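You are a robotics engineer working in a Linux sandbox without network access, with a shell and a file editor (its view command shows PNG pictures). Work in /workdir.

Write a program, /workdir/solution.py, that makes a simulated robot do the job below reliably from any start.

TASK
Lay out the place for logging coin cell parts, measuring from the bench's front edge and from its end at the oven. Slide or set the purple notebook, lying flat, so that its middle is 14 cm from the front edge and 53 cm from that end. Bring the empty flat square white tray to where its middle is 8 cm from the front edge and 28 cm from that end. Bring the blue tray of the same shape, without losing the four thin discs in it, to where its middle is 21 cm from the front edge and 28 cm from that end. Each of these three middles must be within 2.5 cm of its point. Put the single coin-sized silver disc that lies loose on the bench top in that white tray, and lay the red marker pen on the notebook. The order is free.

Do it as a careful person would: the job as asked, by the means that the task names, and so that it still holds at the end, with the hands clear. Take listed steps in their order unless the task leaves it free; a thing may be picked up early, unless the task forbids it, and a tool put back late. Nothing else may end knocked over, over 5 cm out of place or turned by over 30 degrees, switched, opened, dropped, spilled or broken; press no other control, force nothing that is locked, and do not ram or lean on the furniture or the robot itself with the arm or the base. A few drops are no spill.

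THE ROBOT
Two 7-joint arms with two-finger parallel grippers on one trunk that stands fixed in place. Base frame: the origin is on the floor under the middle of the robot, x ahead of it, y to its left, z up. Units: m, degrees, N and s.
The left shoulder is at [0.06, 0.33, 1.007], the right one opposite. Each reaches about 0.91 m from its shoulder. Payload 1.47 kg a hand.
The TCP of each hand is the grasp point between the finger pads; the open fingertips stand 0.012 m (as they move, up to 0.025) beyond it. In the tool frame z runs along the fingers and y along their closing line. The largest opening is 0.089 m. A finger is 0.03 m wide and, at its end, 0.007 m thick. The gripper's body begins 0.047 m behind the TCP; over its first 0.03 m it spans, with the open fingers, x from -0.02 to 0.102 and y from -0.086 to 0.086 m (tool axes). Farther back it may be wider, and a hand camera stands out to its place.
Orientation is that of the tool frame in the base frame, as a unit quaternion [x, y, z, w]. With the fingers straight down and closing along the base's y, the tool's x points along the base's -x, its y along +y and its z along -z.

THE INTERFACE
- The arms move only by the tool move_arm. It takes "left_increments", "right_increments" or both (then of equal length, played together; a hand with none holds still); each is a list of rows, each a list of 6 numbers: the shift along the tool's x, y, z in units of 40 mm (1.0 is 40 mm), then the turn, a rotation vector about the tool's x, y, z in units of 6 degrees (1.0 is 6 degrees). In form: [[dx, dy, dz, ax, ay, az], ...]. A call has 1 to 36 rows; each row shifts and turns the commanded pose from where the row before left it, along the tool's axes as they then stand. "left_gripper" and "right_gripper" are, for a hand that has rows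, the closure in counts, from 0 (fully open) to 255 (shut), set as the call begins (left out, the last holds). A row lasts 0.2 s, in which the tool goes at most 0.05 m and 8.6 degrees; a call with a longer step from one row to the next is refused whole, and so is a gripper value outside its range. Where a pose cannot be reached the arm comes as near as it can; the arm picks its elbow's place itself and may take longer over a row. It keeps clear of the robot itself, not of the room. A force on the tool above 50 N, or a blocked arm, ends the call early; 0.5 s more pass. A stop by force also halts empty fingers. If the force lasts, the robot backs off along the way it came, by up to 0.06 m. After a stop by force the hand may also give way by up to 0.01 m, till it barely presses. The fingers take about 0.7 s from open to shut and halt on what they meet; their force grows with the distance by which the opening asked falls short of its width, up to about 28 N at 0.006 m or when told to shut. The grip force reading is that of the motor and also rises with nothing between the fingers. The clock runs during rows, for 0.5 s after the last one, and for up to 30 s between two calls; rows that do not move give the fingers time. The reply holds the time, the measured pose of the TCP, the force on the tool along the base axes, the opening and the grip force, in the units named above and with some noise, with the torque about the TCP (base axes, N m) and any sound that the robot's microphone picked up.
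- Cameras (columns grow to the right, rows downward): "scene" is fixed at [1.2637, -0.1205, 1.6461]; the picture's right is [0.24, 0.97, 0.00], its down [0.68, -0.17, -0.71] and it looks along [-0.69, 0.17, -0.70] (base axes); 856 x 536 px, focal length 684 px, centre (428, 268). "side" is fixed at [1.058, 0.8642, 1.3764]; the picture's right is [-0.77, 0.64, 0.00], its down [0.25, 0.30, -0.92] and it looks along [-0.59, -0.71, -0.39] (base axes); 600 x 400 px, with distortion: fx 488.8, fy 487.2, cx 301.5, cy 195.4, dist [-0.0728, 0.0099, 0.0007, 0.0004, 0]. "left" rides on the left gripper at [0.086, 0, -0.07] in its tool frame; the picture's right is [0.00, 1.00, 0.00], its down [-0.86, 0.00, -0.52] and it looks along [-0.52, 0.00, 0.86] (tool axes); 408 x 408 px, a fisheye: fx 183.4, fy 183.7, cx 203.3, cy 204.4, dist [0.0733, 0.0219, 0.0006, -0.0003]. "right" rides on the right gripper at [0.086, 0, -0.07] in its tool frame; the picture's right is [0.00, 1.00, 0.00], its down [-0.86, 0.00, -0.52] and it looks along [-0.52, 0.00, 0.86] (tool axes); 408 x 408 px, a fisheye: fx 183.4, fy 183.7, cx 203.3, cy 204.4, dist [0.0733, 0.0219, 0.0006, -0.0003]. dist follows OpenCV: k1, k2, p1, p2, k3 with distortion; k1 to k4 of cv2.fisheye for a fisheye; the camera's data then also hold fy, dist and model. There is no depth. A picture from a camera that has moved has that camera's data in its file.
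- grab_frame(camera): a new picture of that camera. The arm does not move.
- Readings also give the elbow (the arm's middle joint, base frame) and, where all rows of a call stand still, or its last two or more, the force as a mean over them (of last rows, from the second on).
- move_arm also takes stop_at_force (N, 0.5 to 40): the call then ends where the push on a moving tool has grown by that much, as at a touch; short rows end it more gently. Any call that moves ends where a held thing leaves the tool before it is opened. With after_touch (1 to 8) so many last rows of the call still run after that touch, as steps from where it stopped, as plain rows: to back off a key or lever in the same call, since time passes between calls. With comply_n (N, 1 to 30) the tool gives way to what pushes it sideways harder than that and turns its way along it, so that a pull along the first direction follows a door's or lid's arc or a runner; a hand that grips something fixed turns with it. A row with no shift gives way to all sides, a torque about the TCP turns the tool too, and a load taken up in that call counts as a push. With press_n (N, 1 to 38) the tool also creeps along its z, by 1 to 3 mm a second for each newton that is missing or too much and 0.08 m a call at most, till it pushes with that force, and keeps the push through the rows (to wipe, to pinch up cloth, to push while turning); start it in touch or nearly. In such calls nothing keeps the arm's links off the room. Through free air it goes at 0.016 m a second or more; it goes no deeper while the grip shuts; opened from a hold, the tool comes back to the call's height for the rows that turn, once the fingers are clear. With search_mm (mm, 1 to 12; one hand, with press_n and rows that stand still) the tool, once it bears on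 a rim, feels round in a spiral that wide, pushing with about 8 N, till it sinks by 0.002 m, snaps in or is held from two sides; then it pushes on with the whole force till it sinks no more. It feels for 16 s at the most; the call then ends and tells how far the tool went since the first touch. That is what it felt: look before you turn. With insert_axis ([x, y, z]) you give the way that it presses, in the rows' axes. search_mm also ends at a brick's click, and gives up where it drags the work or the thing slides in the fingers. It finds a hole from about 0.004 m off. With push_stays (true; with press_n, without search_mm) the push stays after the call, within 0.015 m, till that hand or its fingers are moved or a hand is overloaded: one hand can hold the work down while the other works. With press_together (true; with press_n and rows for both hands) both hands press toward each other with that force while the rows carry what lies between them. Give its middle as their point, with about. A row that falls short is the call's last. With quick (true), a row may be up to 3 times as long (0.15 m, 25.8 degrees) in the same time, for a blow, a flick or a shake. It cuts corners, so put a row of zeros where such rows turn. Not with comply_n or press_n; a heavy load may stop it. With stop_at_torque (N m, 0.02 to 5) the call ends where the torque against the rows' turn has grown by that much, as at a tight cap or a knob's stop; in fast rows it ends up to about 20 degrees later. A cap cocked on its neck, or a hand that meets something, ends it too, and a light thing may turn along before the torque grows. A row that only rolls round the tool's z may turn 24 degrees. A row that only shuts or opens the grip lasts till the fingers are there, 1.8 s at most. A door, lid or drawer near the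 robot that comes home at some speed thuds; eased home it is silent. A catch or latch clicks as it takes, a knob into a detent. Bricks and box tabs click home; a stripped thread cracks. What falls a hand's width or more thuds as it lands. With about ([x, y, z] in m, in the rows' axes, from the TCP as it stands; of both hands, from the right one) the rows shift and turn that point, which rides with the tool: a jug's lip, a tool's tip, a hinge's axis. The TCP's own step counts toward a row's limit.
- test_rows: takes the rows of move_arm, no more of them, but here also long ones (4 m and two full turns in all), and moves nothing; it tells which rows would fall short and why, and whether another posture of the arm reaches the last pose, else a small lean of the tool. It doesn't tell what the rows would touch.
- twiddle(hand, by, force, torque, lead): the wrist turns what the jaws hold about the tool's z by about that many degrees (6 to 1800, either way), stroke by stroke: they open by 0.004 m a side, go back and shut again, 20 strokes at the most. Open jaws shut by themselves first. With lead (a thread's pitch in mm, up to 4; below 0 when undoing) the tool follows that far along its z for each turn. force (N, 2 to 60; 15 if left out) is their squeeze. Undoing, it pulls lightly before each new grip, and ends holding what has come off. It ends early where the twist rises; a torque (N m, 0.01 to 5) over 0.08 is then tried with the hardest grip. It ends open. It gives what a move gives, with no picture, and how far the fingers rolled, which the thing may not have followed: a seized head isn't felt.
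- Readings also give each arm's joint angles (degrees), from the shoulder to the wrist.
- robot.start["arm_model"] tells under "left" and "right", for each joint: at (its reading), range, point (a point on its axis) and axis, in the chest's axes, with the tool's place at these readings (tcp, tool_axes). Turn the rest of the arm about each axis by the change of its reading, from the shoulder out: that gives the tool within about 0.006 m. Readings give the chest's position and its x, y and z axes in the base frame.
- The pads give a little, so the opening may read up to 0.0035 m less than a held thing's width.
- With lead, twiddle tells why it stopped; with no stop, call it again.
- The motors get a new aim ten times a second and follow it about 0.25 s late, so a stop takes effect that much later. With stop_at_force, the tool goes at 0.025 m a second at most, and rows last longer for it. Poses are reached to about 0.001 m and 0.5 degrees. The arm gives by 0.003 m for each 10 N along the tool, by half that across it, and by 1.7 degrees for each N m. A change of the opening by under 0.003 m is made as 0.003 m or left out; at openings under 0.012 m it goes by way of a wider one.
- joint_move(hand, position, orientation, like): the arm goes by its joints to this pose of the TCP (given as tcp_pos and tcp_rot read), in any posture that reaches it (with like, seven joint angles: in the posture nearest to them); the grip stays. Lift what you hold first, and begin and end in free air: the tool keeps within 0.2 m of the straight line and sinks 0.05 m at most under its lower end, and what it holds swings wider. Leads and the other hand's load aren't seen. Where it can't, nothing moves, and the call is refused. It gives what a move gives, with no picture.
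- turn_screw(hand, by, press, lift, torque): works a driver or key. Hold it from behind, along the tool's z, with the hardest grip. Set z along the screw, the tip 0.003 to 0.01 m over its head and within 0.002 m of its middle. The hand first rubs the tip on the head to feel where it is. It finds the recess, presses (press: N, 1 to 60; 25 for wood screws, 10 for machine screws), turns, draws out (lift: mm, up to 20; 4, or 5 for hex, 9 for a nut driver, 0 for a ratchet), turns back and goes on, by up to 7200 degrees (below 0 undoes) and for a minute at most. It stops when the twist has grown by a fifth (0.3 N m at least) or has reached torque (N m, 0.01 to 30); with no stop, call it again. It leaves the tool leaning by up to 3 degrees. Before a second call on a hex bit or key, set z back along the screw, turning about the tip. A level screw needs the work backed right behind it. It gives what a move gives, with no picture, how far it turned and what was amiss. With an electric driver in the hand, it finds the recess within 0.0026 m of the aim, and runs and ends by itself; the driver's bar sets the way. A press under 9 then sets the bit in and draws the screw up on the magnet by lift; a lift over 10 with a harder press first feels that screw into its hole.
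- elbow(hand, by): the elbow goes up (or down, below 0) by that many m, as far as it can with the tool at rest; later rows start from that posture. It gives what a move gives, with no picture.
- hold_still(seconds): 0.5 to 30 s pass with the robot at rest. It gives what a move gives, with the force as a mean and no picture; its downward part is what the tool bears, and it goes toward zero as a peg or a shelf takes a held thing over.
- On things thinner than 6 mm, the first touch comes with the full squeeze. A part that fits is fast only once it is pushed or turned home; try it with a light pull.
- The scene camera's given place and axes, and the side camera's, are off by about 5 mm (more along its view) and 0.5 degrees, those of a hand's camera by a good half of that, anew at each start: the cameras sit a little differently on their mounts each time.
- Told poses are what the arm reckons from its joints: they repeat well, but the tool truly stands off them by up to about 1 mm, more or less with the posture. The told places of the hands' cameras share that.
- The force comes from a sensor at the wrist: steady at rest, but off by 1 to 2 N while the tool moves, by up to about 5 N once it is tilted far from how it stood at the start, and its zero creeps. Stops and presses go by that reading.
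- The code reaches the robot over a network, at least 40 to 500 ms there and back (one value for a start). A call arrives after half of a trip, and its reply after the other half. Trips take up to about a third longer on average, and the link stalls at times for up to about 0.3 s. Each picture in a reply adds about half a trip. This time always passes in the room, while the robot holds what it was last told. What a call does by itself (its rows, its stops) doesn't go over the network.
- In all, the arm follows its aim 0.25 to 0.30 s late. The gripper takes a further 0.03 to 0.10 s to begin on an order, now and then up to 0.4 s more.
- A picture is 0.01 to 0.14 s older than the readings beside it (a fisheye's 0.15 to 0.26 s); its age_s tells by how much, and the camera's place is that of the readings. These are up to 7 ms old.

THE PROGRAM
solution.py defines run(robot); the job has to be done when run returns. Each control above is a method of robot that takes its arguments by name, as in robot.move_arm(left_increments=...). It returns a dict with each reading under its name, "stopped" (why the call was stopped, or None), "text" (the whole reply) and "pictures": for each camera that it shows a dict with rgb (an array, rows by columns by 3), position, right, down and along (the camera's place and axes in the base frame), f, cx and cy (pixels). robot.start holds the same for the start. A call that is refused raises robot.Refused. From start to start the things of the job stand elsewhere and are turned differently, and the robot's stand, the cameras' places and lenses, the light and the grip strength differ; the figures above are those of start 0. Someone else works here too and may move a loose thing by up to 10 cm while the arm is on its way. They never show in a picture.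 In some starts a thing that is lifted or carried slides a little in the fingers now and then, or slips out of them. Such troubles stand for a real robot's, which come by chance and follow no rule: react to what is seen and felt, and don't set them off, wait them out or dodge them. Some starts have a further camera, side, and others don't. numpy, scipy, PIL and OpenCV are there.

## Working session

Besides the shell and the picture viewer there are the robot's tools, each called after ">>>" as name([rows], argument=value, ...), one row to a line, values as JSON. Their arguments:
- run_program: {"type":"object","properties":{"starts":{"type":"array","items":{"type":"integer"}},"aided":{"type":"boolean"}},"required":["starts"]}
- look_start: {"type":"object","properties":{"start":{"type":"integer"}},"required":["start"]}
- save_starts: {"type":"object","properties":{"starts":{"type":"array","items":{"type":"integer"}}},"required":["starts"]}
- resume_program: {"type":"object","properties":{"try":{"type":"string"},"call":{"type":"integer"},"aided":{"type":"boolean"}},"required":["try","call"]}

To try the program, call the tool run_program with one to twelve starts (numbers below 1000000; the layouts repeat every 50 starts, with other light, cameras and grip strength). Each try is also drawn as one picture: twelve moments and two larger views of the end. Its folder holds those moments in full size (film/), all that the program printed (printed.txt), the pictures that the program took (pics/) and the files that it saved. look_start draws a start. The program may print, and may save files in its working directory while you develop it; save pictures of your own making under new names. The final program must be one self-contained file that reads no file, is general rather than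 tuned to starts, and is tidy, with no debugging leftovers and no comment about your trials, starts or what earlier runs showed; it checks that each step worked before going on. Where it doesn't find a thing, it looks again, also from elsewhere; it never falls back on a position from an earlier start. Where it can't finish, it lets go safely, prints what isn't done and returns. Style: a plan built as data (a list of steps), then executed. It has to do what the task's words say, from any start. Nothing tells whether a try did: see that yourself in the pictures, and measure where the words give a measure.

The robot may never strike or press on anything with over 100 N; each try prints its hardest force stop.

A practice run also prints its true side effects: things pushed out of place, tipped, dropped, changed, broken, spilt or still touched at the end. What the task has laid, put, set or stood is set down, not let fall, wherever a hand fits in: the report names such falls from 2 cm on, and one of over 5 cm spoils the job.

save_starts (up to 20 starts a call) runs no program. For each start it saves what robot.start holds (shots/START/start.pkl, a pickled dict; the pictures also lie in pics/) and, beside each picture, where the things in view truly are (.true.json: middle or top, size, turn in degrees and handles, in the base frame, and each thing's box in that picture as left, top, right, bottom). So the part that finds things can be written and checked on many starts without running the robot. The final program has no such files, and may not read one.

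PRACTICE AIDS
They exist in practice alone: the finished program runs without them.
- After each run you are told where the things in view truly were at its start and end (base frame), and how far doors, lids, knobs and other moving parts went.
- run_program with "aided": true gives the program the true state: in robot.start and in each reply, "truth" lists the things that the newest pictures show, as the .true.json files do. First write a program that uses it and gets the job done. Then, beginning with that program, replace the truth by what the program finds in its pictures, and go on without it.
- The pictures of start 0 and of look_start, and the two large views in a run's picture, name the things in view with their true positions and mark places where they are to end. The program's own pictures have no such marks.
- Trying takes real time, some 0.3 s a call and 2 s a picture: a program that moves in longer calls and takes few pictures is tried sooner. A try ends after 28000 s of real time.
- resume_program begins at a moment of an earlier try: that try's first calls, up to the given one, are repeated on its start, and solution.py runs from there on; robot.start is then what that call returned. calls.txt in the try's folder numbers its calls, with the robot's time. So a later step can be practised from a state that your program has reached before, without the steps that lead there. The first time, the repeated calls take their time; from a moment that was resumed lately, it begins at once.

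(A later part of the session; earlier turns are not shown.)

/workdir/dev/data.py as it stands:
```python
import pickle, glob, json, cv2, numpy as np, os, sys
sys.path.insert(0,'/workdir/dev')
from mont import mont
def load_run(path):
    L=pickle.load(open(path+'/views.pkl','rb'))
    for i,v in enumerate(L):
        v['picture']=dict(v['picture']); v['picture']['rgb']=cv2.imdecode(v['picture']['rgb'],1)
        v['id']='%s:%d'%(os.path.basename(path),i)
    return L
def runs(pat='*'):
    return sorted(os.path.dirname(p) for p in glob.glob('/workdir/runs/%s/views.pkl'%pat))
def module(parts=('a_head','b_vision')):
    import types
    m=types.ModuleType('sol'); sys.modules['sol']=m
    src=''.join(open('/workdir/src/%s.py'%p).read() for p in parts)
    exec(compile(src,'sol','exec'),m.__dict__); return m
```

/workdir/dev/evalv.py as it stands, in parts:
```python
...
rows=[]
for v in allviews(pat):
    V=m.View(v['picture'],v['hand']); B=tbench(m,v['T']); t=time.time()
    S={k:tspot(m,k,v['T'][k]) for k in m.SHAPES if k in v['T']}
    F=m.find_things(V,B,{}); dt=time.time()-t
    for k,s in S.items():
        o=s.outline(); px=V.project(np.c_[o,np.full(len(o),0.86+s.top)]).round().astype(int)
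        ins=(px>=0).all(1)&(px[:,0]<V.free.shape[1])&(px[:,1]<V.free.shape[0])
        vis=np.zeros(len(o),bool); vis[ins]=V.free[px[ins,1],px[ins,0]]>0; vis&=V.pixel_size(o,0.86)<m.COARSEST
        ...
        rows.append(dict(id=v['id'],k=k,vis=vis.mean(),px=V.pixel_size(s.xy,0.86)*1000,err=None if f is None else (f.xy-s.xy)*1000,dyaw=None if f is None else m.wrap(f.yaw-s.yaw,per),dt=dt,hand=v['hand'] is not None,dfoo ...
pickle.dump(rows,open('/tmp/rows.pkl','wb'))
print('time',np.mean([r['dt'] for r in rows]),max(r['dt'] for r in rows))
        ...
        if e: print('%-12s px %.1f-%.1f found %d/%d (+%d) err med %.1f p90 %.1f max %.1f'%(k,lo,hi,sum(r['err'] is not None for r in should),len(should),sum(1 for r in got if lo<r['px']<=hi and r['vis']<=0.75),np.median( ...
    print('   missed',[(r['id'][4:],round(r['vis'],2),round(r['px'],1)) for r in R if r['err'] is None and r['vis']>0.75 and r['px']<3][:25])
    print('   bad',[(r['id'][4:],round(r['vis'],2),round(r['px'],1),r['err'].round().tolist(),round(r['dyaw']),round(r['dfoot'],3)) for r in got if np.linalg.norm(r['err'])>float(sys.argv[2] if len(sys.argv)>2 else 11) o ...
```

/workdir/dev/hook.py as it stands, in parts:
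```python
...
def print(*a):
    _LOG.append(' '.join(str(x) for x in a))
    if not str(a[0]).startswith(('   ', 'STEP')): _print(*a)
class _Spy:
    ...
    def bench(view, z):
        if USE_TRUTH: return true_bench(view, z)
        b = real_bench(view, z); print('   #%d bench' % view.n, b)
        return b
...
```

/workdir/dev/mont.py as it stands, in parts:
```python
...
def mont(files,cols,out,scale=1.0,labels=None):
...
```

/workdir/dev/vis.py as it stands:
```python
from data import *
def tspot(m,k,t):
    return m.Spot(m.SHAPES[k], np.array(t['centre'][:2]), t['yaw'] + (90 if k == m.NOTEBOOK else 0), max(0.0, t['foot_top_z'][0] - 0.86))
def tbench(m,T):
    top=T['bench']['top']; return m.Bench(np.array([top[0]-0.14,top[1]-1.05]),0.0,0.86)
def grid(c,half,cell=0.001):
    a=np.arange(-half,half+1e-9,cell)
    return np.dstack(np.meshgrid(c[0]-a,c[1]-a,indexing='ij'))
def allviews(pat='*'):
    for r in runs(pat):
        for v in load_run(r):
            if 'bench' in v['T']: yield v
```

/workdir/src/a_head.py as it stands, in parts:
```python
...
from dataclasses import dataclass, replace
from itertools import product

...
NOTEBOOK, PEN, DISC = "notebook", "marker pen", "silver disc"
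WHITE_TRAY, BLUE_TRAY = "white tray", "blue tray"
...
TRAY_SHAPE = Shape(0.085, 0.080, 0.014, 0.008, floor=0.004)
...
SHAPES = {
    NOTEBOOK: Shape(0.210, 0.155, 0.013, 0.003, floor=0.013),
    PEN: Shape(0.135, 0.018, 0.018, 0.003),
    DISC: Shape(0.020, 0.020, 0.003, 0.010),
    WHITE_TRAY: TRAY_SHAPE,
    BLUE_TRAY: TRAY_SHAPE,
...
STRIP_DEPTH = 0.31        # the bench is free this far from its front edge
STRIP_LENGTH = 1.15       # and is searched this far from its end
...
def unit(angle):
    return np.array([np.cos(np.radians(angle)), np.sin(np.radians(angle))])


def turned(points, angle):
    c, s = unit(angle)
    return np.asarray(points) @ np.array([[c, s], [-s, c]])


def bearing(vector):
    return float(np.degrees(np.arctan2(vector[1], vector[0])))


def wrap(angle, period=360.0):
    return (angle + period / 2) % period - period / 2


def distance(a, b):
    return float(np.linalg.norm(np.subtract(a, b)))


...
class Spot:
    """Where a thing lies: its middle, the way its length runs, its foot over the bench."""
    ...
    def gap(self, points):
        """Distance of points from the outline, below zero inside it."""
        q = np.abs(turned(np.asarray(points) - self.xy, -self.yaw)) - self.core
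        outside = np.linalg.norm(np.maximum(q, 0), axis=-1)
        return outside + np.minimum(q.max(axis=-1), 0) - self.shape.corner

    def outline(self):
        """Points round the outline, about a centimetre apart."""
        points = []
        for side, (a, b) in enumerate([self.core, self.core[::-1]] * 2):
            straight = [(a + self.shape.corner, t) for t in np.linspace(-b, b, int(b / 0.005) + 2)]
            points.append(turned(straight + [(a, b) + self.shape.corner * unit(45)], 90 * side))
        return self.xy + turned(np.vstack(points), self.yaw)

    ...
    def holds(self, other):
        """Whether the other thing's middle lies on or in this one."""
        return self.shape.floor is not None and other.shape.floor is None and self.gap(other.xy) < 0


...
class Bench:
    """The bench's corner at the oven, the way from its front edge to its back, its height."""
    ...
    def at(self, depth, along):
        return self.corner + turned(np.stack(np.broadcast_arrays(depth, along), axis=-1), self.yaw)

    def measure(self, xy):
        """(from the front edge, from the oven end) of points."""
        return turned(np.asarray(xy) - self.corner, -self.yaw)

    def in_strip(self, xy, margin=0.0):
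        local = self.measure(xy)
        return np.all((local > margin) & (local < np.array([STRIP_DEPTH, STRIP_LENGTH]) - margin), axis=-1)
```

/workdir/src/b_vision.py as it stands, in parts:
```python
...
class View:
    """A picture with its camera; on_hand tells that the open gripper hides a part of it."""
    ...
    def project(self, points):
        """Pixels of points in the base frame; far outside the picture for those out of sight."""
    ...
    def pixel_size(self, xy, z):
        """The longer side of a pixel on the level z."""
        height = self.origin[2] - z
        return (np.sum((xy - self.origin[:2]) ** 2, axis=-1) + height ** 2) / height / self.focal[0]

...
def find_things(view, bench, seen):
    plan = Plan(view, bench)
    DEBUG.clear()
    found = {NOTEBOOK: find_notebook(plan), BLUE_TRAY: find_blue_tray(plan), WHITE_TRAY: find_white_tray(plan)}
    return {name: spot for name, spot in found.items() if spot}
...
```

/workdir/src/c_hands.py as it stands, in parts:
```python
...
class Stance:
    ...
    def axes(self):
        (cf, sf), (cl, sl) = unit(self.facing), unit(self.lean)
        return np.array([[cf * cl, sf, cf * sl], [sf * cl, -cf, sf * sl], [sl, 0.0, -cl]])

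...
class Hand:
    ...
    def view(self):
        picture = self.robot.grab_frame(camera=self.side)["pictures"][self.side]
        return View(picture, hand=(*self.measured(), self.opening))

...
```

View /workdir/dev/m1.png

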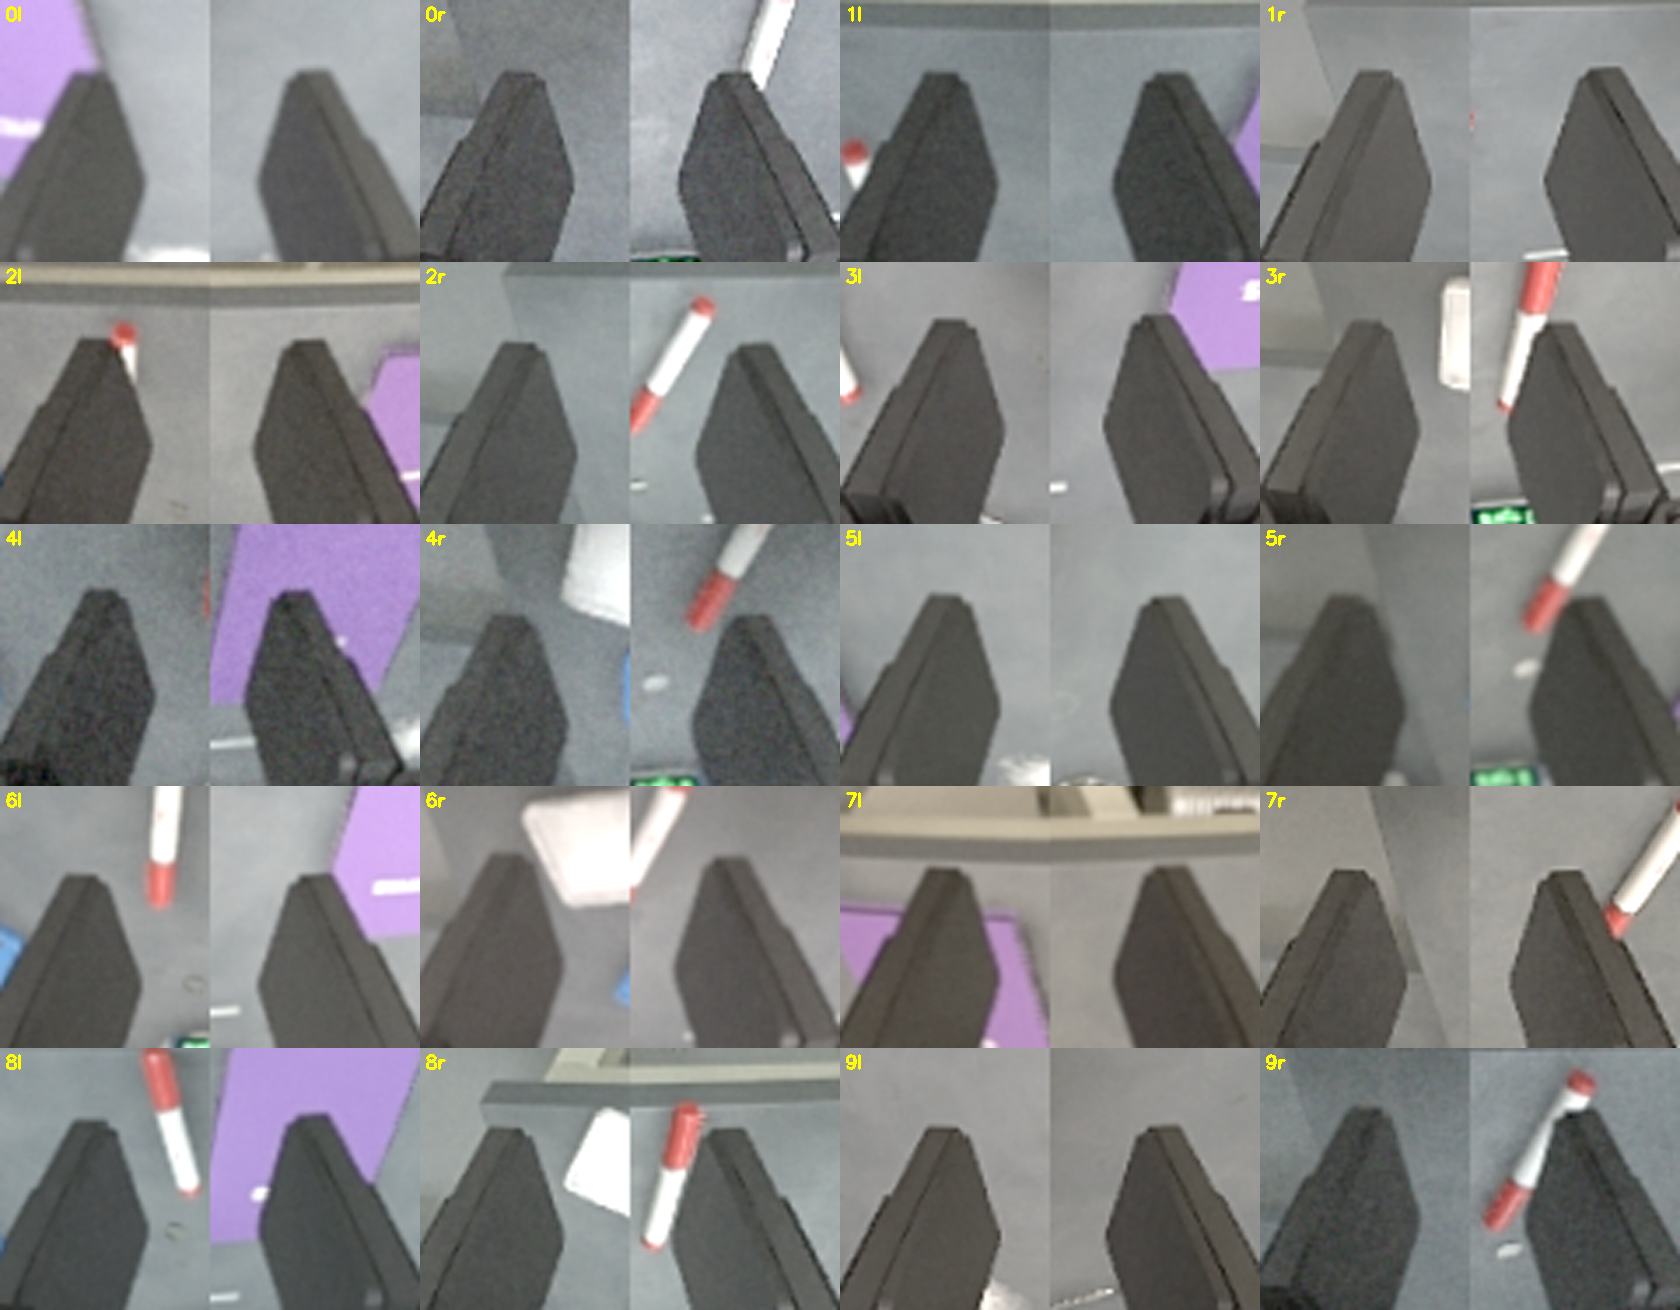

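```bash
cd /workdir && cat > dev/tips.py <<'EOF'
import sys,time; sys.path.insert(0,'/workdir/dev')
from vis import *
FING=np.array([(273.6,289.6),(269,269.9),(277.6,240.4),(281.6,237.6),(290.7,237.6),(300,257.6),(313,280)])-(203.3,204.4)
def tips(rgbs,FING=FING,c=(203.3,204.4)):
    out=[]
    light=np.log(np.max([r.astype(np.float32).mean(-1) for r in rgbs],0)+6)
    light=cv2.GaussianBlur(light,(0,0),0.7)
    sh=np.arange(-14,14.01,0.5); S=np.dstack(np.meshgrid(sh,sh)).reshape(-1,1,2)
    for side in (-1,1):
        P=[];N=[]
        for a,b in zip(FING,FING[1:]):
            d=b-a; n=np.array([d[1],-d[0]])/np.linalg.norm(d)
            for t in (np.arange(6)+0.5)/6: P.append(a+t*d); N.append(n)
        P=np.array(P)*(side,1)+c; N=np.array(N)*(side,1)
        f=lambda q: cv2.remap(light,q.astype(np.float32),None,cv2.INTER_LINEAR)
        sc=np.tanh((f(S+P+1.2*N)-f(S+P-1.2*N))/0.5).mean(1)
        i=sc.argmax(); out.append((S[i,0],sc[i]))
    return out
if __name__=='__main__':
    R=[]
    for s in range(30):
        st=pickle.load(open(f'shots/{s}/start.pkl','rb'))
        for side in ('left','right'):
            o=tips([st['pictures'][side]['rgb']]); R.append([*o[0][0],*o[1][0],o[0][1],o[1][1]])
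            if s<13: print(s,side,np.round(R[-1],2), st[side+'_grip_width'])
    R=np.array(R); print(R.mean(0),R.std(0),R.min(0),R.max(0))
EOF
python3 dev/tips.py
```

```text
0 left [-2.   -2.5  -2.5  -3.    0.83  0.82] 0.0888
0 right [ 0.5  -3.   -2.5  -3.    0.75  0.87] 0.0888
1 left [ 2.   -2.5   2.   -2.5   0.88  0.89] 0.0888
1 right [ 5.5  -3.5   6.   -4.    0.75  0.79] 0.0888
2 left [ 0.   -1.5  -4.   -0.5   0.9   0.92] 0.089
2 right [ 1.   -0.5   3.5   0.    0.77  0.83] 0.089
3 left [ 4.   -6.5  -1.   -8.5   0.89  0.85] 0.0888
3 right [ 3.   -6.5  -6.5  -5.5   0.72  0.85] 0.0888
4 left [ 1.5  -4.5  -7.5  -3.5   0.85  0.88] 0.0888
4 right [-1.5   2.5   2.    2.5   0.71  0.77] 0.0888
5 left [ 2.5  -3.    1.   -3.    0.86  0.87] 0.0888
5 right [-2.5  -3.    1.   -2.5   0.65  0.78] 0.0888
6 left [-3.5   2.   -2.    1.5   0.86  0.87] 0.0887
6 right [-2.5  -4.   -3.5  -3.    0.67  0.81] 0.0887
7 left [ 2.5   0.5   2.   -0.5   0.91  0.85] 0.0888
7 right [-1.5   0.5  -5.    1.    0.8   0.89] 0.0888
8 left [-1.5  -2.5  -2.5  -4.5   0.88  0.89] 0.0887
8 right [-3.   -1.   -4.5  -0.5   0.8   0.87] 0.0887
9 left [ 2.5  -1.    0.   -1.5   0.9   0.86] 0.0888
9 right [ 2.5  -6.5  -0.5  -5.5   0.77  0.91] 0.0888
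10 left [ 1.   -3.5  -0.5  -2.5   0.86  0.87] 0.0888
10 right [ 5.   -5.5  -3.   -5.    0.76  0.78] 0.0888
11 left [-1.5  -4.5  -6.5  -4.5   0.9   0.91] 0.0888
11 right [-3.5  -3.5  -4.   -3.    0.77  0.87] 0.0888
12 left [-5.5  -5.   -7.5  -4.    0.84  0.89] 0.0887
12 right [ 0.   -5.5   0.   -5.    0.67  0.77] 0.0887
[ 0.48333333 -2.08333333 -1.86666667 -1.975       0.79577701  0.84706299] [2.91113762 2.9904942  3.47834571 2.88158666 0.08046578 0.04440102] [ -8.          -7.         -11.5         -8.5          0.59835076
   0.7159974 ] [6.5        6.5        6.         5.         0.90581542 0.92561543]
```

```bash
cd /workdir && python3 - <<'EOF'
import sys; sys.path.insert(0,'/workdir/dev')
from tips import *
from scipy.optimize import least_squares
m=module()
F2=FING+(-1.2,-2.0)
E0=[];E1=[]
for r in runs():
    L=[v for v in load_run(r) if v['hand'] is not None and 'bench' in v['T']]
    for v in L:
        V=m.View(v['picture'],v['hand']); tcp,A,w=v['hand']
        o=tips([v['picture']['rgb']],F2)
        P=np.array([tcp+A@[0.003,s*0.047,0.008] for s in (-1,1)])
        want=V.project(P)+[o[0][0],o[1][0]]
        d=least_squares(lambda d:(V.project(P-A@d/1000)-want).ravel(),np.zeros(3)).x
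        v['d']=d; v['sc']=min(o[0][1],o[1][1])
        B=tbench(m,v['T']); S={k:tspot(m,k,v['T'][k]) for k in m.SHAPES if k in v['T']}
        f0=m.find_things(V,B,{}); V.origin=V.origin+A@d/1000; f1=m.find_things(V,B,{})
        es=[(k,round(1000*m.distance(f0[k].xy,S[k].xy),1),round(1000*m.distance(f1[k].xy,S[k].xy),1)) for k in f0 if k in f1 and V.pixel_size(S[k].xy,0.86)<0.0018]
        if v['sc']>0.5:
            E0+=[e[1] for e in es]; E1+=[e[2] for e in es]
        if r.endswith(('3','t4')): print(v['id'],np.round(d,1),round(v['sc'],2),es)
print(np.percentile(E0,[50,90,99]),np.percentile(E1,[50,90,99]))
EOF
```

```text
008_start3:0 [ 3.   1.1 -6.5] 0.72 [('blue tray', 4.1, 3.2), ('white tray', 4.3, 3.0)]
008_start3:1 [ 2.8  1.1 -6.7] 0.65 [('blue tray', 2.6, 2.8), ('white tray', 4.8, 3.5)]
008_start3:2 [ 2.7  1.1 -6.7] 0.64 []
008_start3:3 [-1.  -1.1 -4. ] 0.77 [('notebook', 5.1, 1.6)]
008_start3:4 [-7.   6.   2.6] 0.47 []
008_start3:5 [  4.2   2.8 -12.7] 0.43 []
008_start3:6 [-1.  -1.2 -3.5] 0.9 []
008_start3:7 [ 4.   1.6 -8.6] 0.46 [('notebook', 2.4, 4.1)]
008_start3:8 [ 2.7  1.3 -6.2] 0.88 []
008_start3:9 [ 2.8  1.3 -6.1] 0.86 [('notebook', 5.7, 2.7)]
008_start3:10 [ 2.3  1.5 -5.8] 0.87 [('blue tray', 4.3, 1.6), ('white tray', 4.6, 1.0)]
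008_start3:11 [ 3.2  1.3 -6.9] 0.59 [('white tray', 4.5, 3.7)]
008_start3:12 [ 2.5  1.4 -5.7] 0.9 [('blue tray', 3.1, 1.6)]
008_start3:13 [ 2.1  1.6 -5.5] 0.46 [('blue tray', 4.3, 3.6), ('white tray', 2.2, 2.1)]
008_start3:14 [ 2.3  1.2 -6.5] 0.5 [('blue tray', 5.2, 4.2), ('white tray', 6.2, 2.4)]
008_start3:15 [ 2.4  1.4 -5.9] 0.49 [('blue tray', 4.7, 5.5), ('white tray', 5.7, 4.1)]
008_start3:16 [-1.2 -1.3 -3.6] 0.63 [('notebook', 6.1, 2.9)]
008_start3:17 [ 2.7  1.1 -6.7] 0.7 [('blue tray', 3.1, 3.1), ('white tray', 7.8, 2.9)]
008_start4:0 [-1.4  0.2  5.5] 0.7 [('blue tray', 0.7, 0.7), ('white tray', 2.6, 1.3)]
008_start4:1 [-1.6  0.3  5.8] 0.67 [('blue tray', 2.2, 1.2), ('white tray', 3.4, 1.2)]
008_start4:2 [ 3.8  2.5 -5.7] 0.62 []
008_start4:3 [ 2.9  2.1 -4.2] 0.87 [('notebook', 0.9, 1.7)]
008_start4:4 [ 4.  -3.8 -2.1] 0.49 []
008_start4:5 [ 3.7  2.6 -5.3] 0.62 [('notebook', 2.9, 2.3)]
008_start4:6 [ 2.9  2.  -4.7] 0.85 [('notebook', 1.7, 1.1)]
008_start4:7 [ 3.9  2.7 -6.2] 0.53 [('notebook', 4.0, 2.9)]
008_start4:8 [ 3.2  2.2 -5. ] 0.55 []
008_start4:9 [ 3.1  2.  -4.7] 0.5 []
008_start4:10 [ 2.9  1.9 -4.7] 0.84 [('notebook', 4.9, 0.6)]
008_start4:11 [-1.4 -0.3  5.9] 0.54 [('blue tray', 5.3, 3.1), ('white tray', 5.4, 2.0)]
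008_start4:12 [-1.7 -0.2  5.3] 0.65 [('blue tray', 5.1, 1.9), ('white tray', 5.6, 4.8)]
008_start4:13 [-1.  -0.2  4.8] 0.87 []
008_start4:14 [-1.3  0.   5.1] 0.57 [('white tray', 3.3, 1.6)]
008_start4:15 [-1.4 -0.5  5.5] 0.44 [('blue tray', 1.4, 2.0), ('white tray', 12.8, 2.5)]
008_start4:16 [-1.2 -0.   5.2] 0.9 [('blue tray', 0.9, 0.9)]
008_start4:17 [-1.6 -0.1  5.4] 0.45 [('blue tray', 1.4, 2.7), ('white tray', 4.5, 0.1)]
008_start4:18 [-1.6 -0.1  5.4] 0.51 [('blue tray', 5.3, 2.1), ('white tray', 7.5, 1.6)]
008_start4:19 [ 3.5  2.5 -4.9] 0.71 [('notebook', 4.6, 2.4)]
008_start4:20 [-1.9  0.1  6.1] 0.54 [('blue tray', 1.3, 1.0), ('white tray', 2.7, 1.0)]
[3.4   5.83  8.712] [2.    5.4   7.715]
```

```bash
cd /workdir && python3 - <<'EOF'
import sys; sys.path.insert(0,'/workdir/dev')
from vis import *
m=module()
ims=[];labs=[]
for v in allviews():
    if v['hand'] is None or m.PEN not in v['shown']: continue
    V=m.View(v['picture'],v['hand']); s=tspot(m,m.PEN,v['T'][m.PEN])
    px=V.pixel_size(s.xy,0.86)
    if px>0.003: continue
    G=s.xy+m.turned(np.dstack(np.meshgrid(np.arange(-0.09,0.0901,0.001),np.arange(-0.03,0.0301,0.001))),s.yaw)
    P=V.project(np.dstack([G,np.full(G.shape[:2],0.86+s.foot+0.009)])).astype(np.float32)
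    c=cv2.remap(V.rgb,P,None,cv2.INTER_LINEAR); ok=cv2.remap(V.free,P,None,cv2.INTER_NEAREST)>0
    if ok[20:40,25:155].mean()<0.6: continue
    c[~ok]*=(0.3,0.6,0.3)
    im=np.clip(c*1.2,0,255).astype(np.uint8)[...,::-1].copy()
    for x in range(0,181,10): im[57:,x]=255
    ims.append(im); labs.append(v['id'][9:]+' %.1f'%(px*1000))
print(len(ims))
mont(ims[:72],6,'/workdir/dev/m1.png',1.7,labs)
EOF
```

```text
109
```

View /workdir/dev/m1.png

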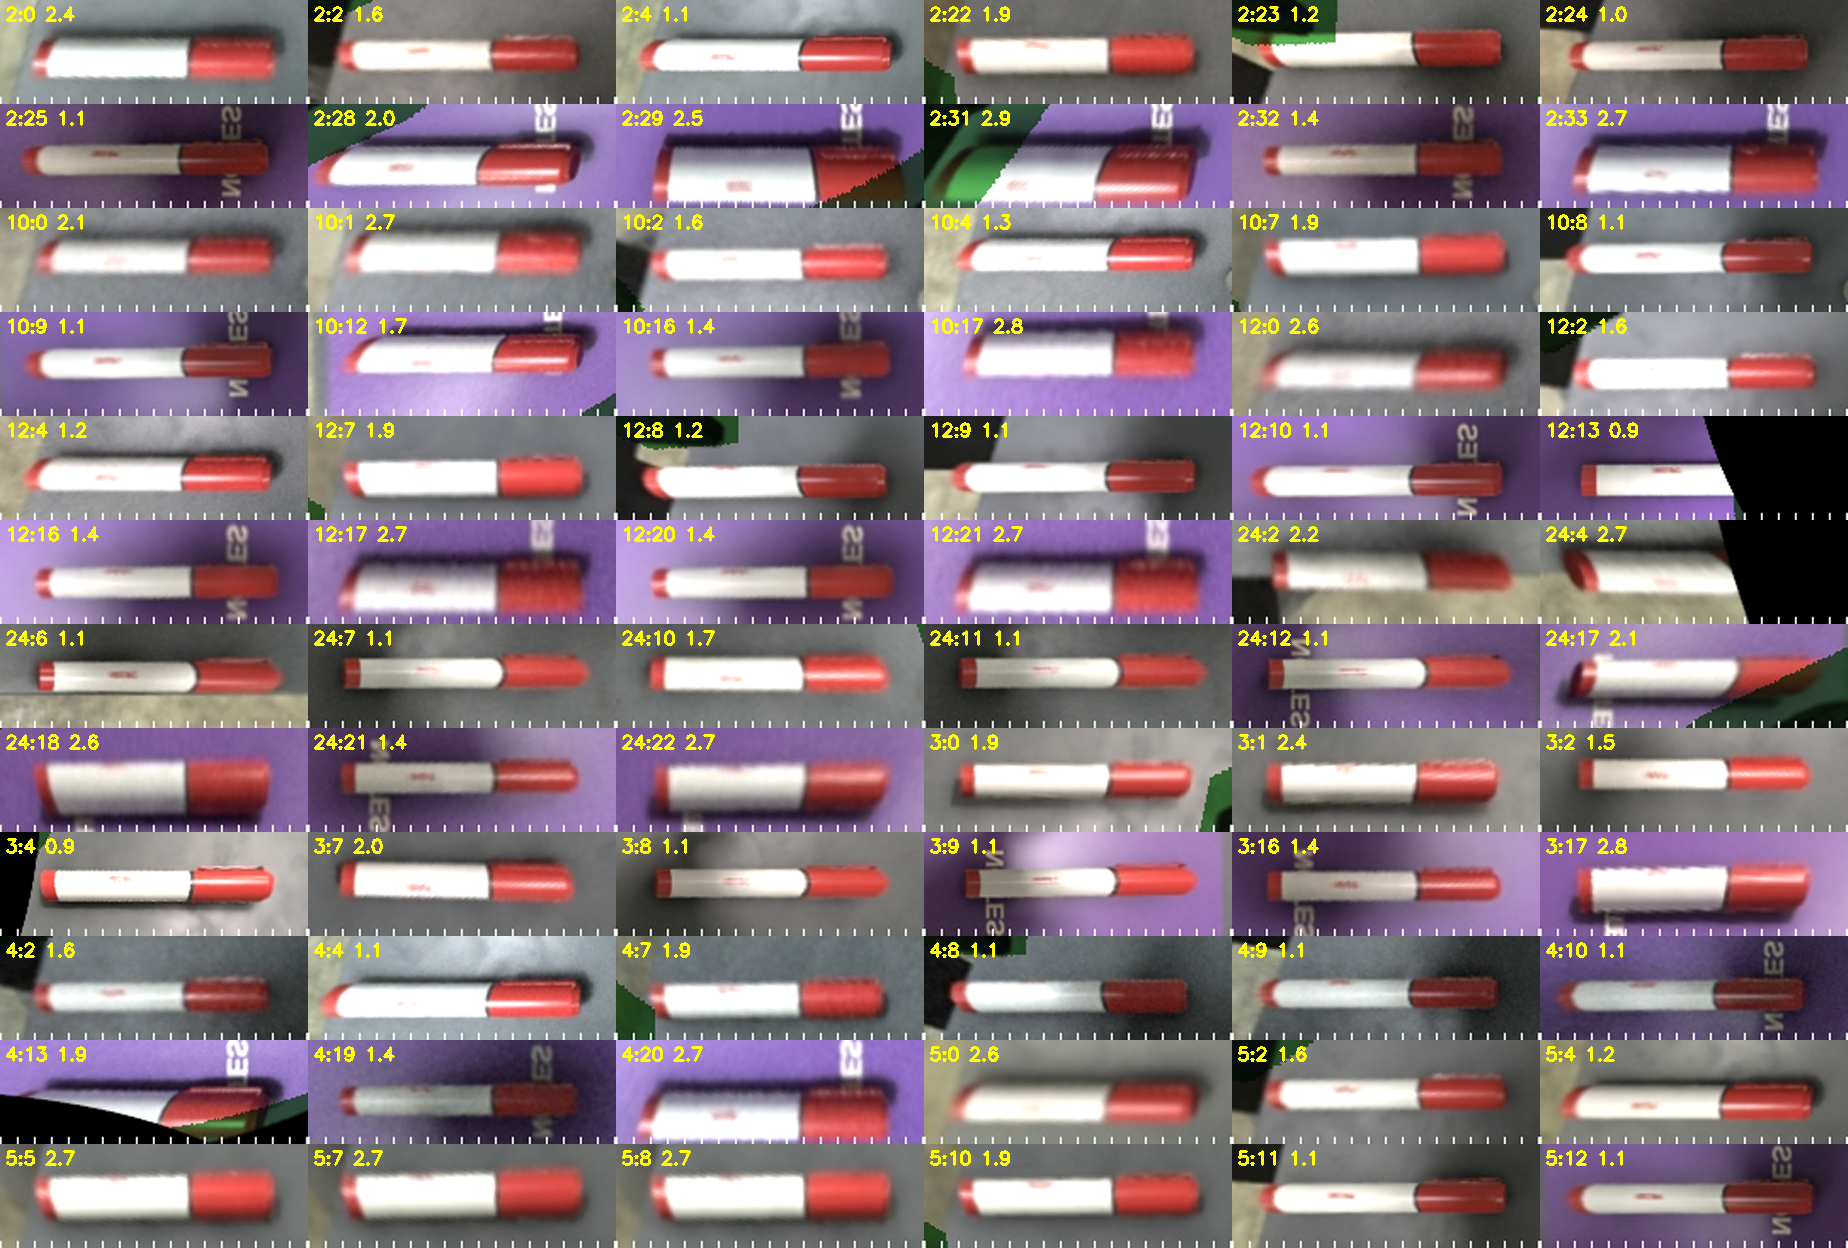

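```bash
cd /workdir && cat > src/b_vision.py <<'EOF'
# ---------------------------------------------------------------- pictures

CELL = 0.001              # of a plan view
COARSEST = 0.004          # pixels that cover more of the bench than this are not used
FINE = 0.0015             # pixels up to this size tell the silver disc from the thin ones
HUES = {NOTEBOOK: 58, BLUE_TRAY: 142, PEN: -3}     # of (log red/green, log blue/green)
PEN_MARKS = (0.044, -0.065)                        # red cap and red tail, from the pen's middle

# In a hand camera's picture, in focal lengths from its centre; the left half mirrors the right.
FISHEYE_RIM = 1.2
HIDDEN_OPEN = np.array([(0.0, 0.57), (0.35, 0.57), (0.31, 0.31), (0.39, 0.125), (0.51, 0.125),
                        (0.65, 0.38), (0.78, 0.43), (1.3, 0.85), (1.3, 1.3), (0.0, 1.3)])
HIDDEN_SHUT = np.array([(0.0, 0.04), (0.0, 0.04), (0.0, 0.04), (0.0, 0.04), (0.19, 0.04),
                        (0.33, 0.30), (0.55, 0.38), (1.3, 0.85), (1.3, 1.3), (0.0, 1.3)])
FINGER_EDGE = np.array([(0.377, 0.453), (0.352, 0.346), (0.399, 0.185), (0.420, 0.170),
                        (0.470, 0.170), (0.521, 0.279), (0.592, 0.401)])
FINGER_TIP = np.array([0.003, 0.047, 0.008])       # of the open gripper, in the tool's axes


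def pixels_at(image, places, interpolation=cv2.INTER_LINEAR):
    return cv2.remap(image, np.float32(places), None, interpolation)


class View:
    """A picture with its camera. In a hand camera's, the gripper hides the given outline."""

    def __init__(self, picture, hidden=None):
        self.picture = picture
        self.logs = np.log(np.float32(picture["rgb"]) + 6)
        self.origin = np.array(picture["position"], dtype=float)
        self.axes = np.array([picture[name] for name in ("right", "down", "along")], dtype=float)
        self.focal = np.array([picture["f"], picture.get("fy") or picture["f"]])
        self.centre = np.array([picture["cx"], picture["cy"]])
        self.free = np.pad(np.ones(np.subtract(self.logs.shape[:2], 2), np.uint8), 1)
        if hidden is not None:
            rows, columns = np.indices(self.free.shape)
            self.free[np.hypot(columns - self.centre[0], rows - self.centre[1]) > FISHEYE_RIM * self.focal[0]] = 0
            for side in (-1, 1):
                cv2.fillPoly(self.free, [np.int32(np.round(self.centre + self.focal * hidden * (side, 1)))], 0)

    def project(self, points):
        """Pixels of points in the base frame; far outside the picture for those out of sight."""
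        x, y, z = np.moveaxis((points - self.origin) @ self.axes.T, -1, 0)
        k = np.zeros(5)
        if self.picture.get("dist") is not None:
            k[:len(self.picture["dist"])] = self.picture["dist"]
        if self.picture.get("model") == "fisheye":
            r = np.maximum(np.hypot(x, y), 1e-9)
            angle = np.arctan2(r, z)
            scale = angle * np.polyval([*k[3::-1], 1.0], angle ** 2) / r
            x, y, lost = x * scale, y * scale, angle > 1.4
        else:
            x, y = x / np.maximum(z, 1e-3), y / np.maximum(z, 1e-3)
            r2 = x * x + y * y
            scale = np.polyval([k[4], k[1], k[0], 1.0], r2)
            x, y, lost = (x * scale + 2 * k[2] * x * y + k[3] * (r2 + 2 * x * x),
                          y * scale + 2 * k[3] * x * y + k[2] * (r2 + 2 * y * y), r2 > 1.2)
        return np.where(lost[..., None], -1000.0, self.centre + self.focal * np.stack([x, y], -1))

    def pixel_size(self, xy, z):
        """The longer side of a pixel on the level z."""
        height = self.origin[2] - z
        return (np.sum((xy - self.origin[:2]) ** 2, axis=-1) + height ** 2) / height / self.focal[0]

    def sample(self, xy, z):
        """Log brightness and two log colour ratios at a grid of places, and which are in sight."""
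        pixels = self.project(np.dstack([xy, np.full(xy.shape[:2], z)]))
        logs = pixels_at(self.logs, pixels)
        tones = np.dstack([logs.mean(axis=-1), logs[..., [0, 2]] - logs[..., [1]]])
        return tones, pixels_at(self.free, pixels, cv2.INTER_NEAREST) > 0


def mount_offset(view, tcp, axes):
    """How far a hand camera sits from its told place (tool axes), by where it shows the open
    fingers; and how clearly it shows them, from 0 to 1."""
    light = cv2.GaussianBlur(view.logs.mean(axis=-1), (0, 0), 0.7)
    starts, runs = FINGER_EDGE[:-1], np.diff(FINGER_EDGE, axis=0)
    edge = np.vstack([starts + t * runs for t in np.arange(0.5, 6) / 6]) * view.focal
    normals = np.tile(1.2 * turned(runs, -90) / np.linalg.norm(runs, axis=1)[:, None], (6, 1))
    shifts = np.array(list(product(np.arange(-14, 14.1, 0.5), repeat=2)))
    tips, shown, clarity = [], [], 1.0
    for side in (-1, 1):
        outside, inside = (pixels_at(light, view.centre + shifts[:, None] + (edge + way * normals) * (side, 1))
                           for way in (1, -1))
        matches = np.tanh(2 * (outside - inside)).mean(axis=1)
        tips.append(tcp + axes @ (FINGER_TIP * (1, side, 1)))
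        shown.append(view.project(tips[-1]) + shifts[matches.argmax()])
        clarity = min(clarity, matches.max())
    fit = least_squares(lambda offset: (view.project(tips - axes @ offset) - shown).ravel(), np.zeros(3))
    return fit.x, float(clarity)


def grown(mask, by):
    """The mask widened on all sides, or narrowed if `by` is below zero."""
    kernel = cv2.getStructuringElement(cv2.MORPH_ELLIPSE, (2 * round(abs(by) / CELL) + 1,) * 2)
    return (cv2.dilate if by > 0 else cv2.erode)(np.uint8(mask), kernel) > 0


def blobs(mask, least, most):
    """The connected parts of a mask with an area between the bounds, the largest first."""
    _, labels, stats, _ = cv2.connectedComponentsWithStats(np.uint8(mask))
    areas = stats[1:, cv2.CC_STAT_AREA] * CELL ** 2
    return [labels == i + 1 for i in np.argsort(-areas) if least <= areas[i] <= most]


class Plan:
    """The free strip in a picture, redrawn as from straight above, with the bench's grey as zero."""

    def __init__(self, view, bench, level=SHAPES[DISC].height):
        self.view, self.bench, self.level = view, bench, level
        depths, alongs = np.arange(-0.06, STRIP_DEPTH + 0.07, CELL), np.arange(-0.06, STRIP_LENGTH, CELL)
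        near = view.pixel_size(bench.at(STRIP_DEPTH / 2, alongs), bench.z) < 1.2 * COARSEST
        self.xy = bench.at(*np.meshgrid(depths, alongs[near] if near.sum() > 100 else alongs, indexing="ij"))
        tones, in_sight = view.sample(self.xy, bench.z + level)
        self.valid = in_sight & (view.pixel_size(self.xy, bench.z) < COARSEST)
        self.on_bench = self.valid & (bench.measure(self.xy).min(axis=-1) > -0.003)
        grey = self.on_bench & (np.abs(tones[..., 1:]).max(axis=-1) < 0.25)
        self.tones = cv2.GaussianBlur(tones - (np.median(tones[grey], axis=0) if grey.any() else 0), (0, 0), 0.7)
        self.light = self.tones[..., 0]
        self.chroma = np.linalg.norm(self.tones[..., 1:], axis=-1)
        self.hue = np.degrees(np.arctan2(self.tones[..., 2], self.tones[..., 1]))

    def coloured(self, name, chroma):
        return self.valid & (self.chroma > chroma) & (np.abs(self.hue - HUES[name]) < 26)

    def moved_to(self, xy, level):
        """Where what is drawn at xy really is, if it is that high over the bench."""
        foot, height = self.view.origin[:2], self.view.origin[2] - self.bench.z
        return foot + (xy - foot) * (height - level) / (height - self.level)


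# ---------------------------------------------------------------- finding the bench

def first_edge(view, z, start, outward, span):
    """The nearest long straight edge across the way from start: a point on it and its normal."""
    ways, across = np.arange(0, 0.42, CELL), np.arange(*span, 2 * CELL)
    edges = []
    for angle in outward + np.arange(-6, 7):
        xy = start + turned(np.dstack(np.meshgrid(ways, across, indexing="ij")), angle)
        tones, in_sight = view.sample(xy, z)
        plain = ~grown(np.abs(tones[..., 1:]).max(axis=-1) > 0.45, 0.005)
        tones = cv2.blur(tones * np.float32([1, 2, 2]), (5, 3))
        in_sight = in_sight[6:] & in_sight[:-6]
        steps = np.linalg.norm(tones[6:] - tones[:-6], axis=-1) * in_sight * plain[3:-3]
        long = (steps > 0.08).sum(axis=1) > 0.72 * np.maximum(in_sight.sum(axis=1), 60)
        if long.any():
            first = max(np.argmax(long), 4)
            strengths = np.sqrt(np.minimum(steps[first:first + 8], 0.6)).sum(axis=1)
            band = slice(first + strengths.argmax() - 4, first + strengths.argmax() + 5)
            rows, columns = np.nonzero(steps[band] > np.maximum(0.08, 0.75 * steps[band].max(axis=0)))
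            edges.append((ways[first], strengths.max(), xy[3:-3][band][rows, columns]))
    if not edges:
        return None
    nearest = min(way for way, _, _ in edges)
    points = max((edge for edge in edges if edge[0] < nearest + 0.02), key=lambda edge: edge[1])[2]
    middle = points.mean(axis=0)
    return middle, outward + wrap(bearing(np.linalg.svd(points - middle, full_matrices=False)[2][1]) - outward, 180)


def find_bench(view, z):
    """The bench's corner in a picture taken from over the bench near it, or None."""
    start = view.origin[:2] + (0.08, 0.0)
    front = first_edge(view, z, start, 180, (-0.04, 0.30)[::1] if False else (-0.30, 0.04))
    end = front and first_edge(view, z, np.array([front[0][0], start[1]]), -90, (0.015, 0.26))
    if not end or abs(front[1] - end[1] - 270) > 2.5:
        return None
    yaw = 0.7 * (front[1] - 180) + 0.3 * (end[1] + 90)
    return Bench(front[0] + unit(yaw + 90) * ((end[0] - front[0]) @ unit(yaw + 90)), yaw, z)


# ---------------------------------------------------------------- finding the things

def fit_box(plan, blob, edges, shape):
    """Fit a thing's outline to a blob's; return the share of it that is borne out, and the spot."""
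    hull = cv2.convexHull(cv2.findNonZero(np.uint8(blob)))
    rim = cv2.polylines(np.zeros(blob.shape, np.uint8), [hull], True, 1) > 0
    points = plan.xy[rim & edges & grown(blob, 0.002)][::2]
    if len(points) < 30:
        return 0.0, None
    middle, _, angle = cv2.minAreaRect(np.float32(plan.moved_to(plan.xy[rim], shape.height) / CELL))
    fits = []
    for yaw, levels in product((angle, angle + 90), ([1.0], [0.0, 0.5, 1.0])):
        rays = [plan.moved_to(points, level * shape.height) for level in levels]

        def misfit(pose):
            return np.min([Spot(shape, pose[:2] * CELL, pose[2]).gap(ray) for ray in rays], axis=0) / CELL

        pose = least_squares(misfit, [*middle, yaw], loss="cauchy", f_scale=2.0, max_nfev=30).x
        spot = Spot(shape, pose[:2] * CELL, float(wrap(pose[2], 180)))
        gaps = np.linalg.norm(spot.outline()[:, None] - np.vstack(rays), axis=-1).min(axis=1)
        fits.append((np.mean(gaps < 0.005) * np.mean(np.exp(-(misfit(pose) / 3.0) ** 2)), spot))
    return max(fits, key=lambda fit: fit[0])


def find_box(plan, masks, edges, shape):
    """The best fit of a thing to a blob of the masks, whose outlines count where `edges` is set."""
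    area = shape.length * shape.width
    fits = [fit_box(plan, blob, edges, shape) for mask in masks for blob in blobs(mask, 0.3 * area, 1.8 * area)]
    fits = [(fit, spot) for fit, spot in fits if fit > 0.45 and plan.bench.in_strip(spot.xy, -0.005)]
    return max(fits, key=lambda pair: pair[0])[1] if fits else None


def find_notebook(plan):
    covers = [grown(grown(plan.coloured(NOTEBOOK, chroma), -0.003), 0.003) for chroma in (0.12, 0.25)]
    joined = [grown(grown(cover, 0.015), -0.015) for cover in covers]
    return find_box(plan, joined, grown(plan.valid, -0.004), SHAPES[NOTEBOOK])


def find_blue_tray(plan):
    masks = [plan.coloured(BLUE_TRAY, chroma) for chroma in (0.2, 0.35)]
    return find_box(plan, masks, grown(plan.valid, -0.004), TRAY_SHAPE)


def find_white_tray(plan):
    masks = [plan.on_bench & (plan.chroma < 0.2) & (plan.light > light) for light in np.arange(-0.15, 1.1, 0.15)]
    sharp = cv2.morphologyEx(plan.light, cv2.MORPH_GRADIENT, np.ones((5, 5), np.uint8)) > 0.18
    plain = ~grown(plan.coloured(NOTEBOOK, 0.15), 0.004)
    return find_box(plan, masks, grown(plan.on_bench, -0.004) & sharp & plain, TRAY_SHAPE)


def set_on(bases, spot_at):
    """The spot that spot_at(foot) gives on the first base which holds it, or else on the bench."""
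    for base in bases:
        spot = spot_at(base.foot + base.shape.floor)
        if base.holds(spot):
            return spot
    return spot_at(0.0)


def find_pen(plan, bases):
    """The pen by its red cap and its small red tail, both wholly in sight."""
    shape, (to_cap, to_tail) = SHAPES[PEN], PEN_MARKS
    cut = grown(~plan.valid, 0.002)
    parts = [(blob.sum() * CELL ** 2, plan.xy[blob].mean(axis=0))
             for blob in blobs(grown(plan.coloured(PEN, 0.4), 0.002), 0.8e-4, 40e-4)[:6] if not (blob & cut).any()]
    for (area, cap), (_, tail) in combinations(parts, 2):
        middle = cap + (tail - cap) * to_cap / (to_cap - to_tail)
        spot = set_on(bases, lambda foot: Spot(
            shape, plan.moved_to(middle, foot + shape.height / 2), bearing(cap - tail), foot))
        apart = distance(*plan.moved_to(np.array([cap, tail]), spot.foot + shape.height / 2))
        if area > 6e-4 and abs(apart - (to_cap - to_tail)) < 0.012 and plan.bench.in_strip(spot.xy, -0.005):
            return spot
    return None


def roundness(plan, cell, radius):
    """How well edges bear out a circle round a cell, from 0 to 1; a busy inside counts against it."""
    angles = np.arange(0, 360, 7.5)
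    rays = unit(angles).T
    places = cell + (radius / CELL + np.array([-1.2, -0.4, 0.4, 1.2]))[:, None, None] * rays
    turn = np.exp(-2j * np.radians(angles))
    edges = ((pixels_at(plan.edges.real, places) + 1j * pixels_at(plan.edges.imag, places)) * turn).real
    arcs = np.sort(edges.max(axis=0).reshape(12, -1).mean(axis=1))
    return float(arcs[:9].mean())


def find_disc(plan, bases):
    """The best 20 mm circle on the strip that is no part of another thing."""
    tones = cv2.GaussianBlur(plan.tones * np.float32([1, 1.5, 1.5]), (0, 0), 0.6)
    slopes = cv2.Sobel(tones, cv2.CV_32F, 1, 0, scale=1 / 8) + 1j * cv2.Sobel(tones, cv2.CV_32F, 0, 1, scale=1 / 8)
    power = (np.abs(slopes) ** 2).sum(axis=-1)
    if not plan.on_bench.any():
        return None
    noise = np.median(power[plan.on_bench])
    plan.edges = np.complex64((slopes ** 2).sum(axis=-1) / (power + 6 * noise + 0.006 ** 2) * plan.valid)
    offsets = np.arange(-13, 14) + 1j * np.arange(-13, 14)[:, None]
    radius = SHAPES[DISC].length / 2
    ring = np.exp(-((np.abs(offsets) - radius / CELL) / 1.5) ** 2)
    kernel = np.complex64(ring / ring.sum() * np.exp(2j * np.angle(offsets)))
    votes = cv2.filter2D(plan.edges.real, -1, kernel.real) + cv2.filter2D(plan.edges.imag, -1, kernel.imag)
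    peaks = (votes > 0.15) & (votes == cv2.dilate(votes, np.ones((9, 9), np.uint8))) & grown(plan.valid, -0.011)
    peaks &= plan.bench.in_strip(plan.xy)
    out = []
    for row, column in zip(*np.nonzero(peaks)):
        cell = np.array([column, row])
        radii = np.arange(0.007, 0.0131, 0.0005)
        rs = [roundness(plan, cell, r) for r in radii]
        out.append(dict(xy=plan.xy[row, column], vote=votes[row, column], rs=rs, r=radii[np.argmax(rs)], best=max(rs[5:9]), noise=noise ** 0.5,
                        inner=np.abs(plan.edges[row - 4:row + 5, column - 4:column + 5]).mean(),
                        chroma=plan.chroma[row - 4:row + 5, column - 4:column + 5].mean(),
                        px=plan.view.pixel_size(plan.xy[row, column], plan.bench.z)))
    DEBUG['disc'] = out
    return None


def find_things(view, bench, seen):
    """The things that a picture shows; `seen` tells of those that others may lie on."""
    plan = Plan(view, bench)
    found = {NOTEBOOK: find_notebook(plan), BLUE_TRAY: find_blue_tray(plan), WHITE_TRAY: find_white_tray(plan)}
    bases = {name: spot or seen.get(name) for name, spot in found.items() if spot or name in seen}
    found[PEN] = find_pen(plan, [bases[NOTEBOOK]] if NOTEBOOK in bases else [])
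    found[DISC] = find_disc(plan, bases)
    return {name: spot for name, spot in found.items() if spot}
DEBUG = {}

EOF
sed -i 's/from itertools import product/from itertools import combinations, product/' src/a_head.py
cat >> dev/vis.py <<'EOF'
from scipy.spatial.transform import Rotation
def calibrated(m,pat='*'):
    """yield (v, View) with the mount correction as the program would have it"""
    for r in runs(pat):
        L=[v for v in load_run(r) if 'bench' in v['T']]
        best={}
        n=int(r.split('start')[-1])
        if os.path.exists(f'/workdir/shots/{n}/start.pkl'):
            st=pickle.load(open(f'/workdir/shots/{n}/start.pkl','rb'))
            for side in ('left','right'):
                best[side]=m.mount_offset(m.View(st['pictures'][side],m.HIDDEN_OPEN),np.array(st[side+'_tcp_pos']),Rotation.from_quat(st[side+'_tcp_rot']).as_matrix())
        sides=iter([l.split()[-1] for l in open(r+'/calls.txt') if 'grab_frame' in l])
        for v in L:
            if v['hand'] is None: yield v,m.View(v['picture']); continue
            tcp,A,w=v['hand'][:3]; side=v['side'] if 'side' in v else SIDES(r,v)
            V=m.View(v['picture'],m.HIDDEN_OPEN if w>0.08 else m.HIDDEN_SHUT)
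            if w>0.087:
                o=m.mount_offset(V,tcp,A)
                if side not in best or o[1]>best[side][1]: best[side]=o
            v['mount']=best[side]; v['side']=side
            V.origin=V.origin+A@best[side][0]
            yield v,V
_c={}
def SIDES(r,v):
    if r not in _c: _c[r]=open(r+'/calls.txt').read().split('\n')
    for l in _c[r]:
        p=l.replace(':',' ').split()
        if p and p[0].isdigit() and int(p[0])==v['n'] and 'grab' in l: return 'left' if 'left' in l else 'right'
    raise Exception((r,v['n']))
EOF
head -8 runs/008_start4/calls.txt
```

```text
1 3.5 s joint_move
2 7.0 s joint_move
3 8.7 s move_arm
4 8.7 s grab_frame
5 9.7 s move_arm
6 9.8 s grab_frame
7 11.2 s move_arm
8 14.1 s move_arm
```

```bash
cd /workdir && python3 - <<'EOF'
p='dev/vis.py'; s=open(p).read()
i=s.index('_c={}')
s=s[:i]+'''_c={}
def SIDES(r,v):
    if r not in _c: _c[r]=[l.split() for l in open(r+'/log.txt') if l.startswith('   #') and (' move_ ' in l or ' joint ' in l)]
    return {'l':'left','r':'right'}[[p[3] for p in _c[r] if int(p[0][1:])<v['n']][-1]]
'''
s=s.replace("        sides=iter([l.split()[-1] for l in open(r+'/calls.txt') if 'grab_frame' in l])\n","")
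open(p,'w').write(s)
p='dev/evalv.py'; s=open(p).read()
s=s.replace("for v in allviews(pat):\n    V=m.View(v['picture'],v['hand']); B","discs=[]\nfor v,V in calibrated(m,pat):\n    B")
s=s.replace("    for k,s in S.items():\n","""    for d in getattr(m,'DEBUG',{}).get('disc',[]):
        if m.DISC in S: d['err']=m.distance(d['xy'],S[m.DISC].xy); d['id']=v['id']; d['in']=[k for k,s in S.items() if k!=m.DISC and s.gap(d['xy'])<0.012]; discs.append(d)
    if v['id'].split(':')[1] in '01':
        b=m.find_bench(V,0.86); print(v['id'],None if b is None else (np.round((b.corner-B.corner)*1000,1),round(b.yaw,2),np.round((b.at(0.14,0.53)-B.at(0.14,0.53))*1000,1)))
    for k,s in S.items():
""",1)
s=s.replace("V.free.shape","V.free.shape").replace("pickle.dump(rows,open('/tmp/rows.pkl','wb'))","pickle.dump(rows,open('/tmp/rows.pkl','wb')); pickle.dump(discs,open('/tmp/discs.pkl','wb'))")
s=s.replace("round(r['vis'],2),round(r['px'],1)","float(round(r['vis'],2)),float(round(r['px'],1))")
open(p,'w').write(s)
EOF
python3 dev/evalv.py '*' 7
```

```text
Traceback (most recent call last):
  File "/workdir/dev/evalv.py", line 7, in <module>
    for v,V in calibrated(m,pat):
               ~~~~~~~~~~^^^^^^^
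  File "/workdir/dev/vis.py", line 26, in calibrated
    tcp,A,w=v['hand'][:3]; side=v['side'] if 'side' in v else SIDES(r,v)
                                                              ~~~~~^^^^^
  File "/workdir/dev/vis.py", line 36, in SIDES
    if r not in _c: _c[r]=[l.split() for l in open(r+'/log.txt') if l.startswith('   #') and (' move_ ' in l or ' joint ' in l)]
                                              ~~~~^^^^^^^^^^^^^^
FileNotFoundError: [Errno 2] No such file or directory: '/workdir/runs/007_start2/log.txt'
```

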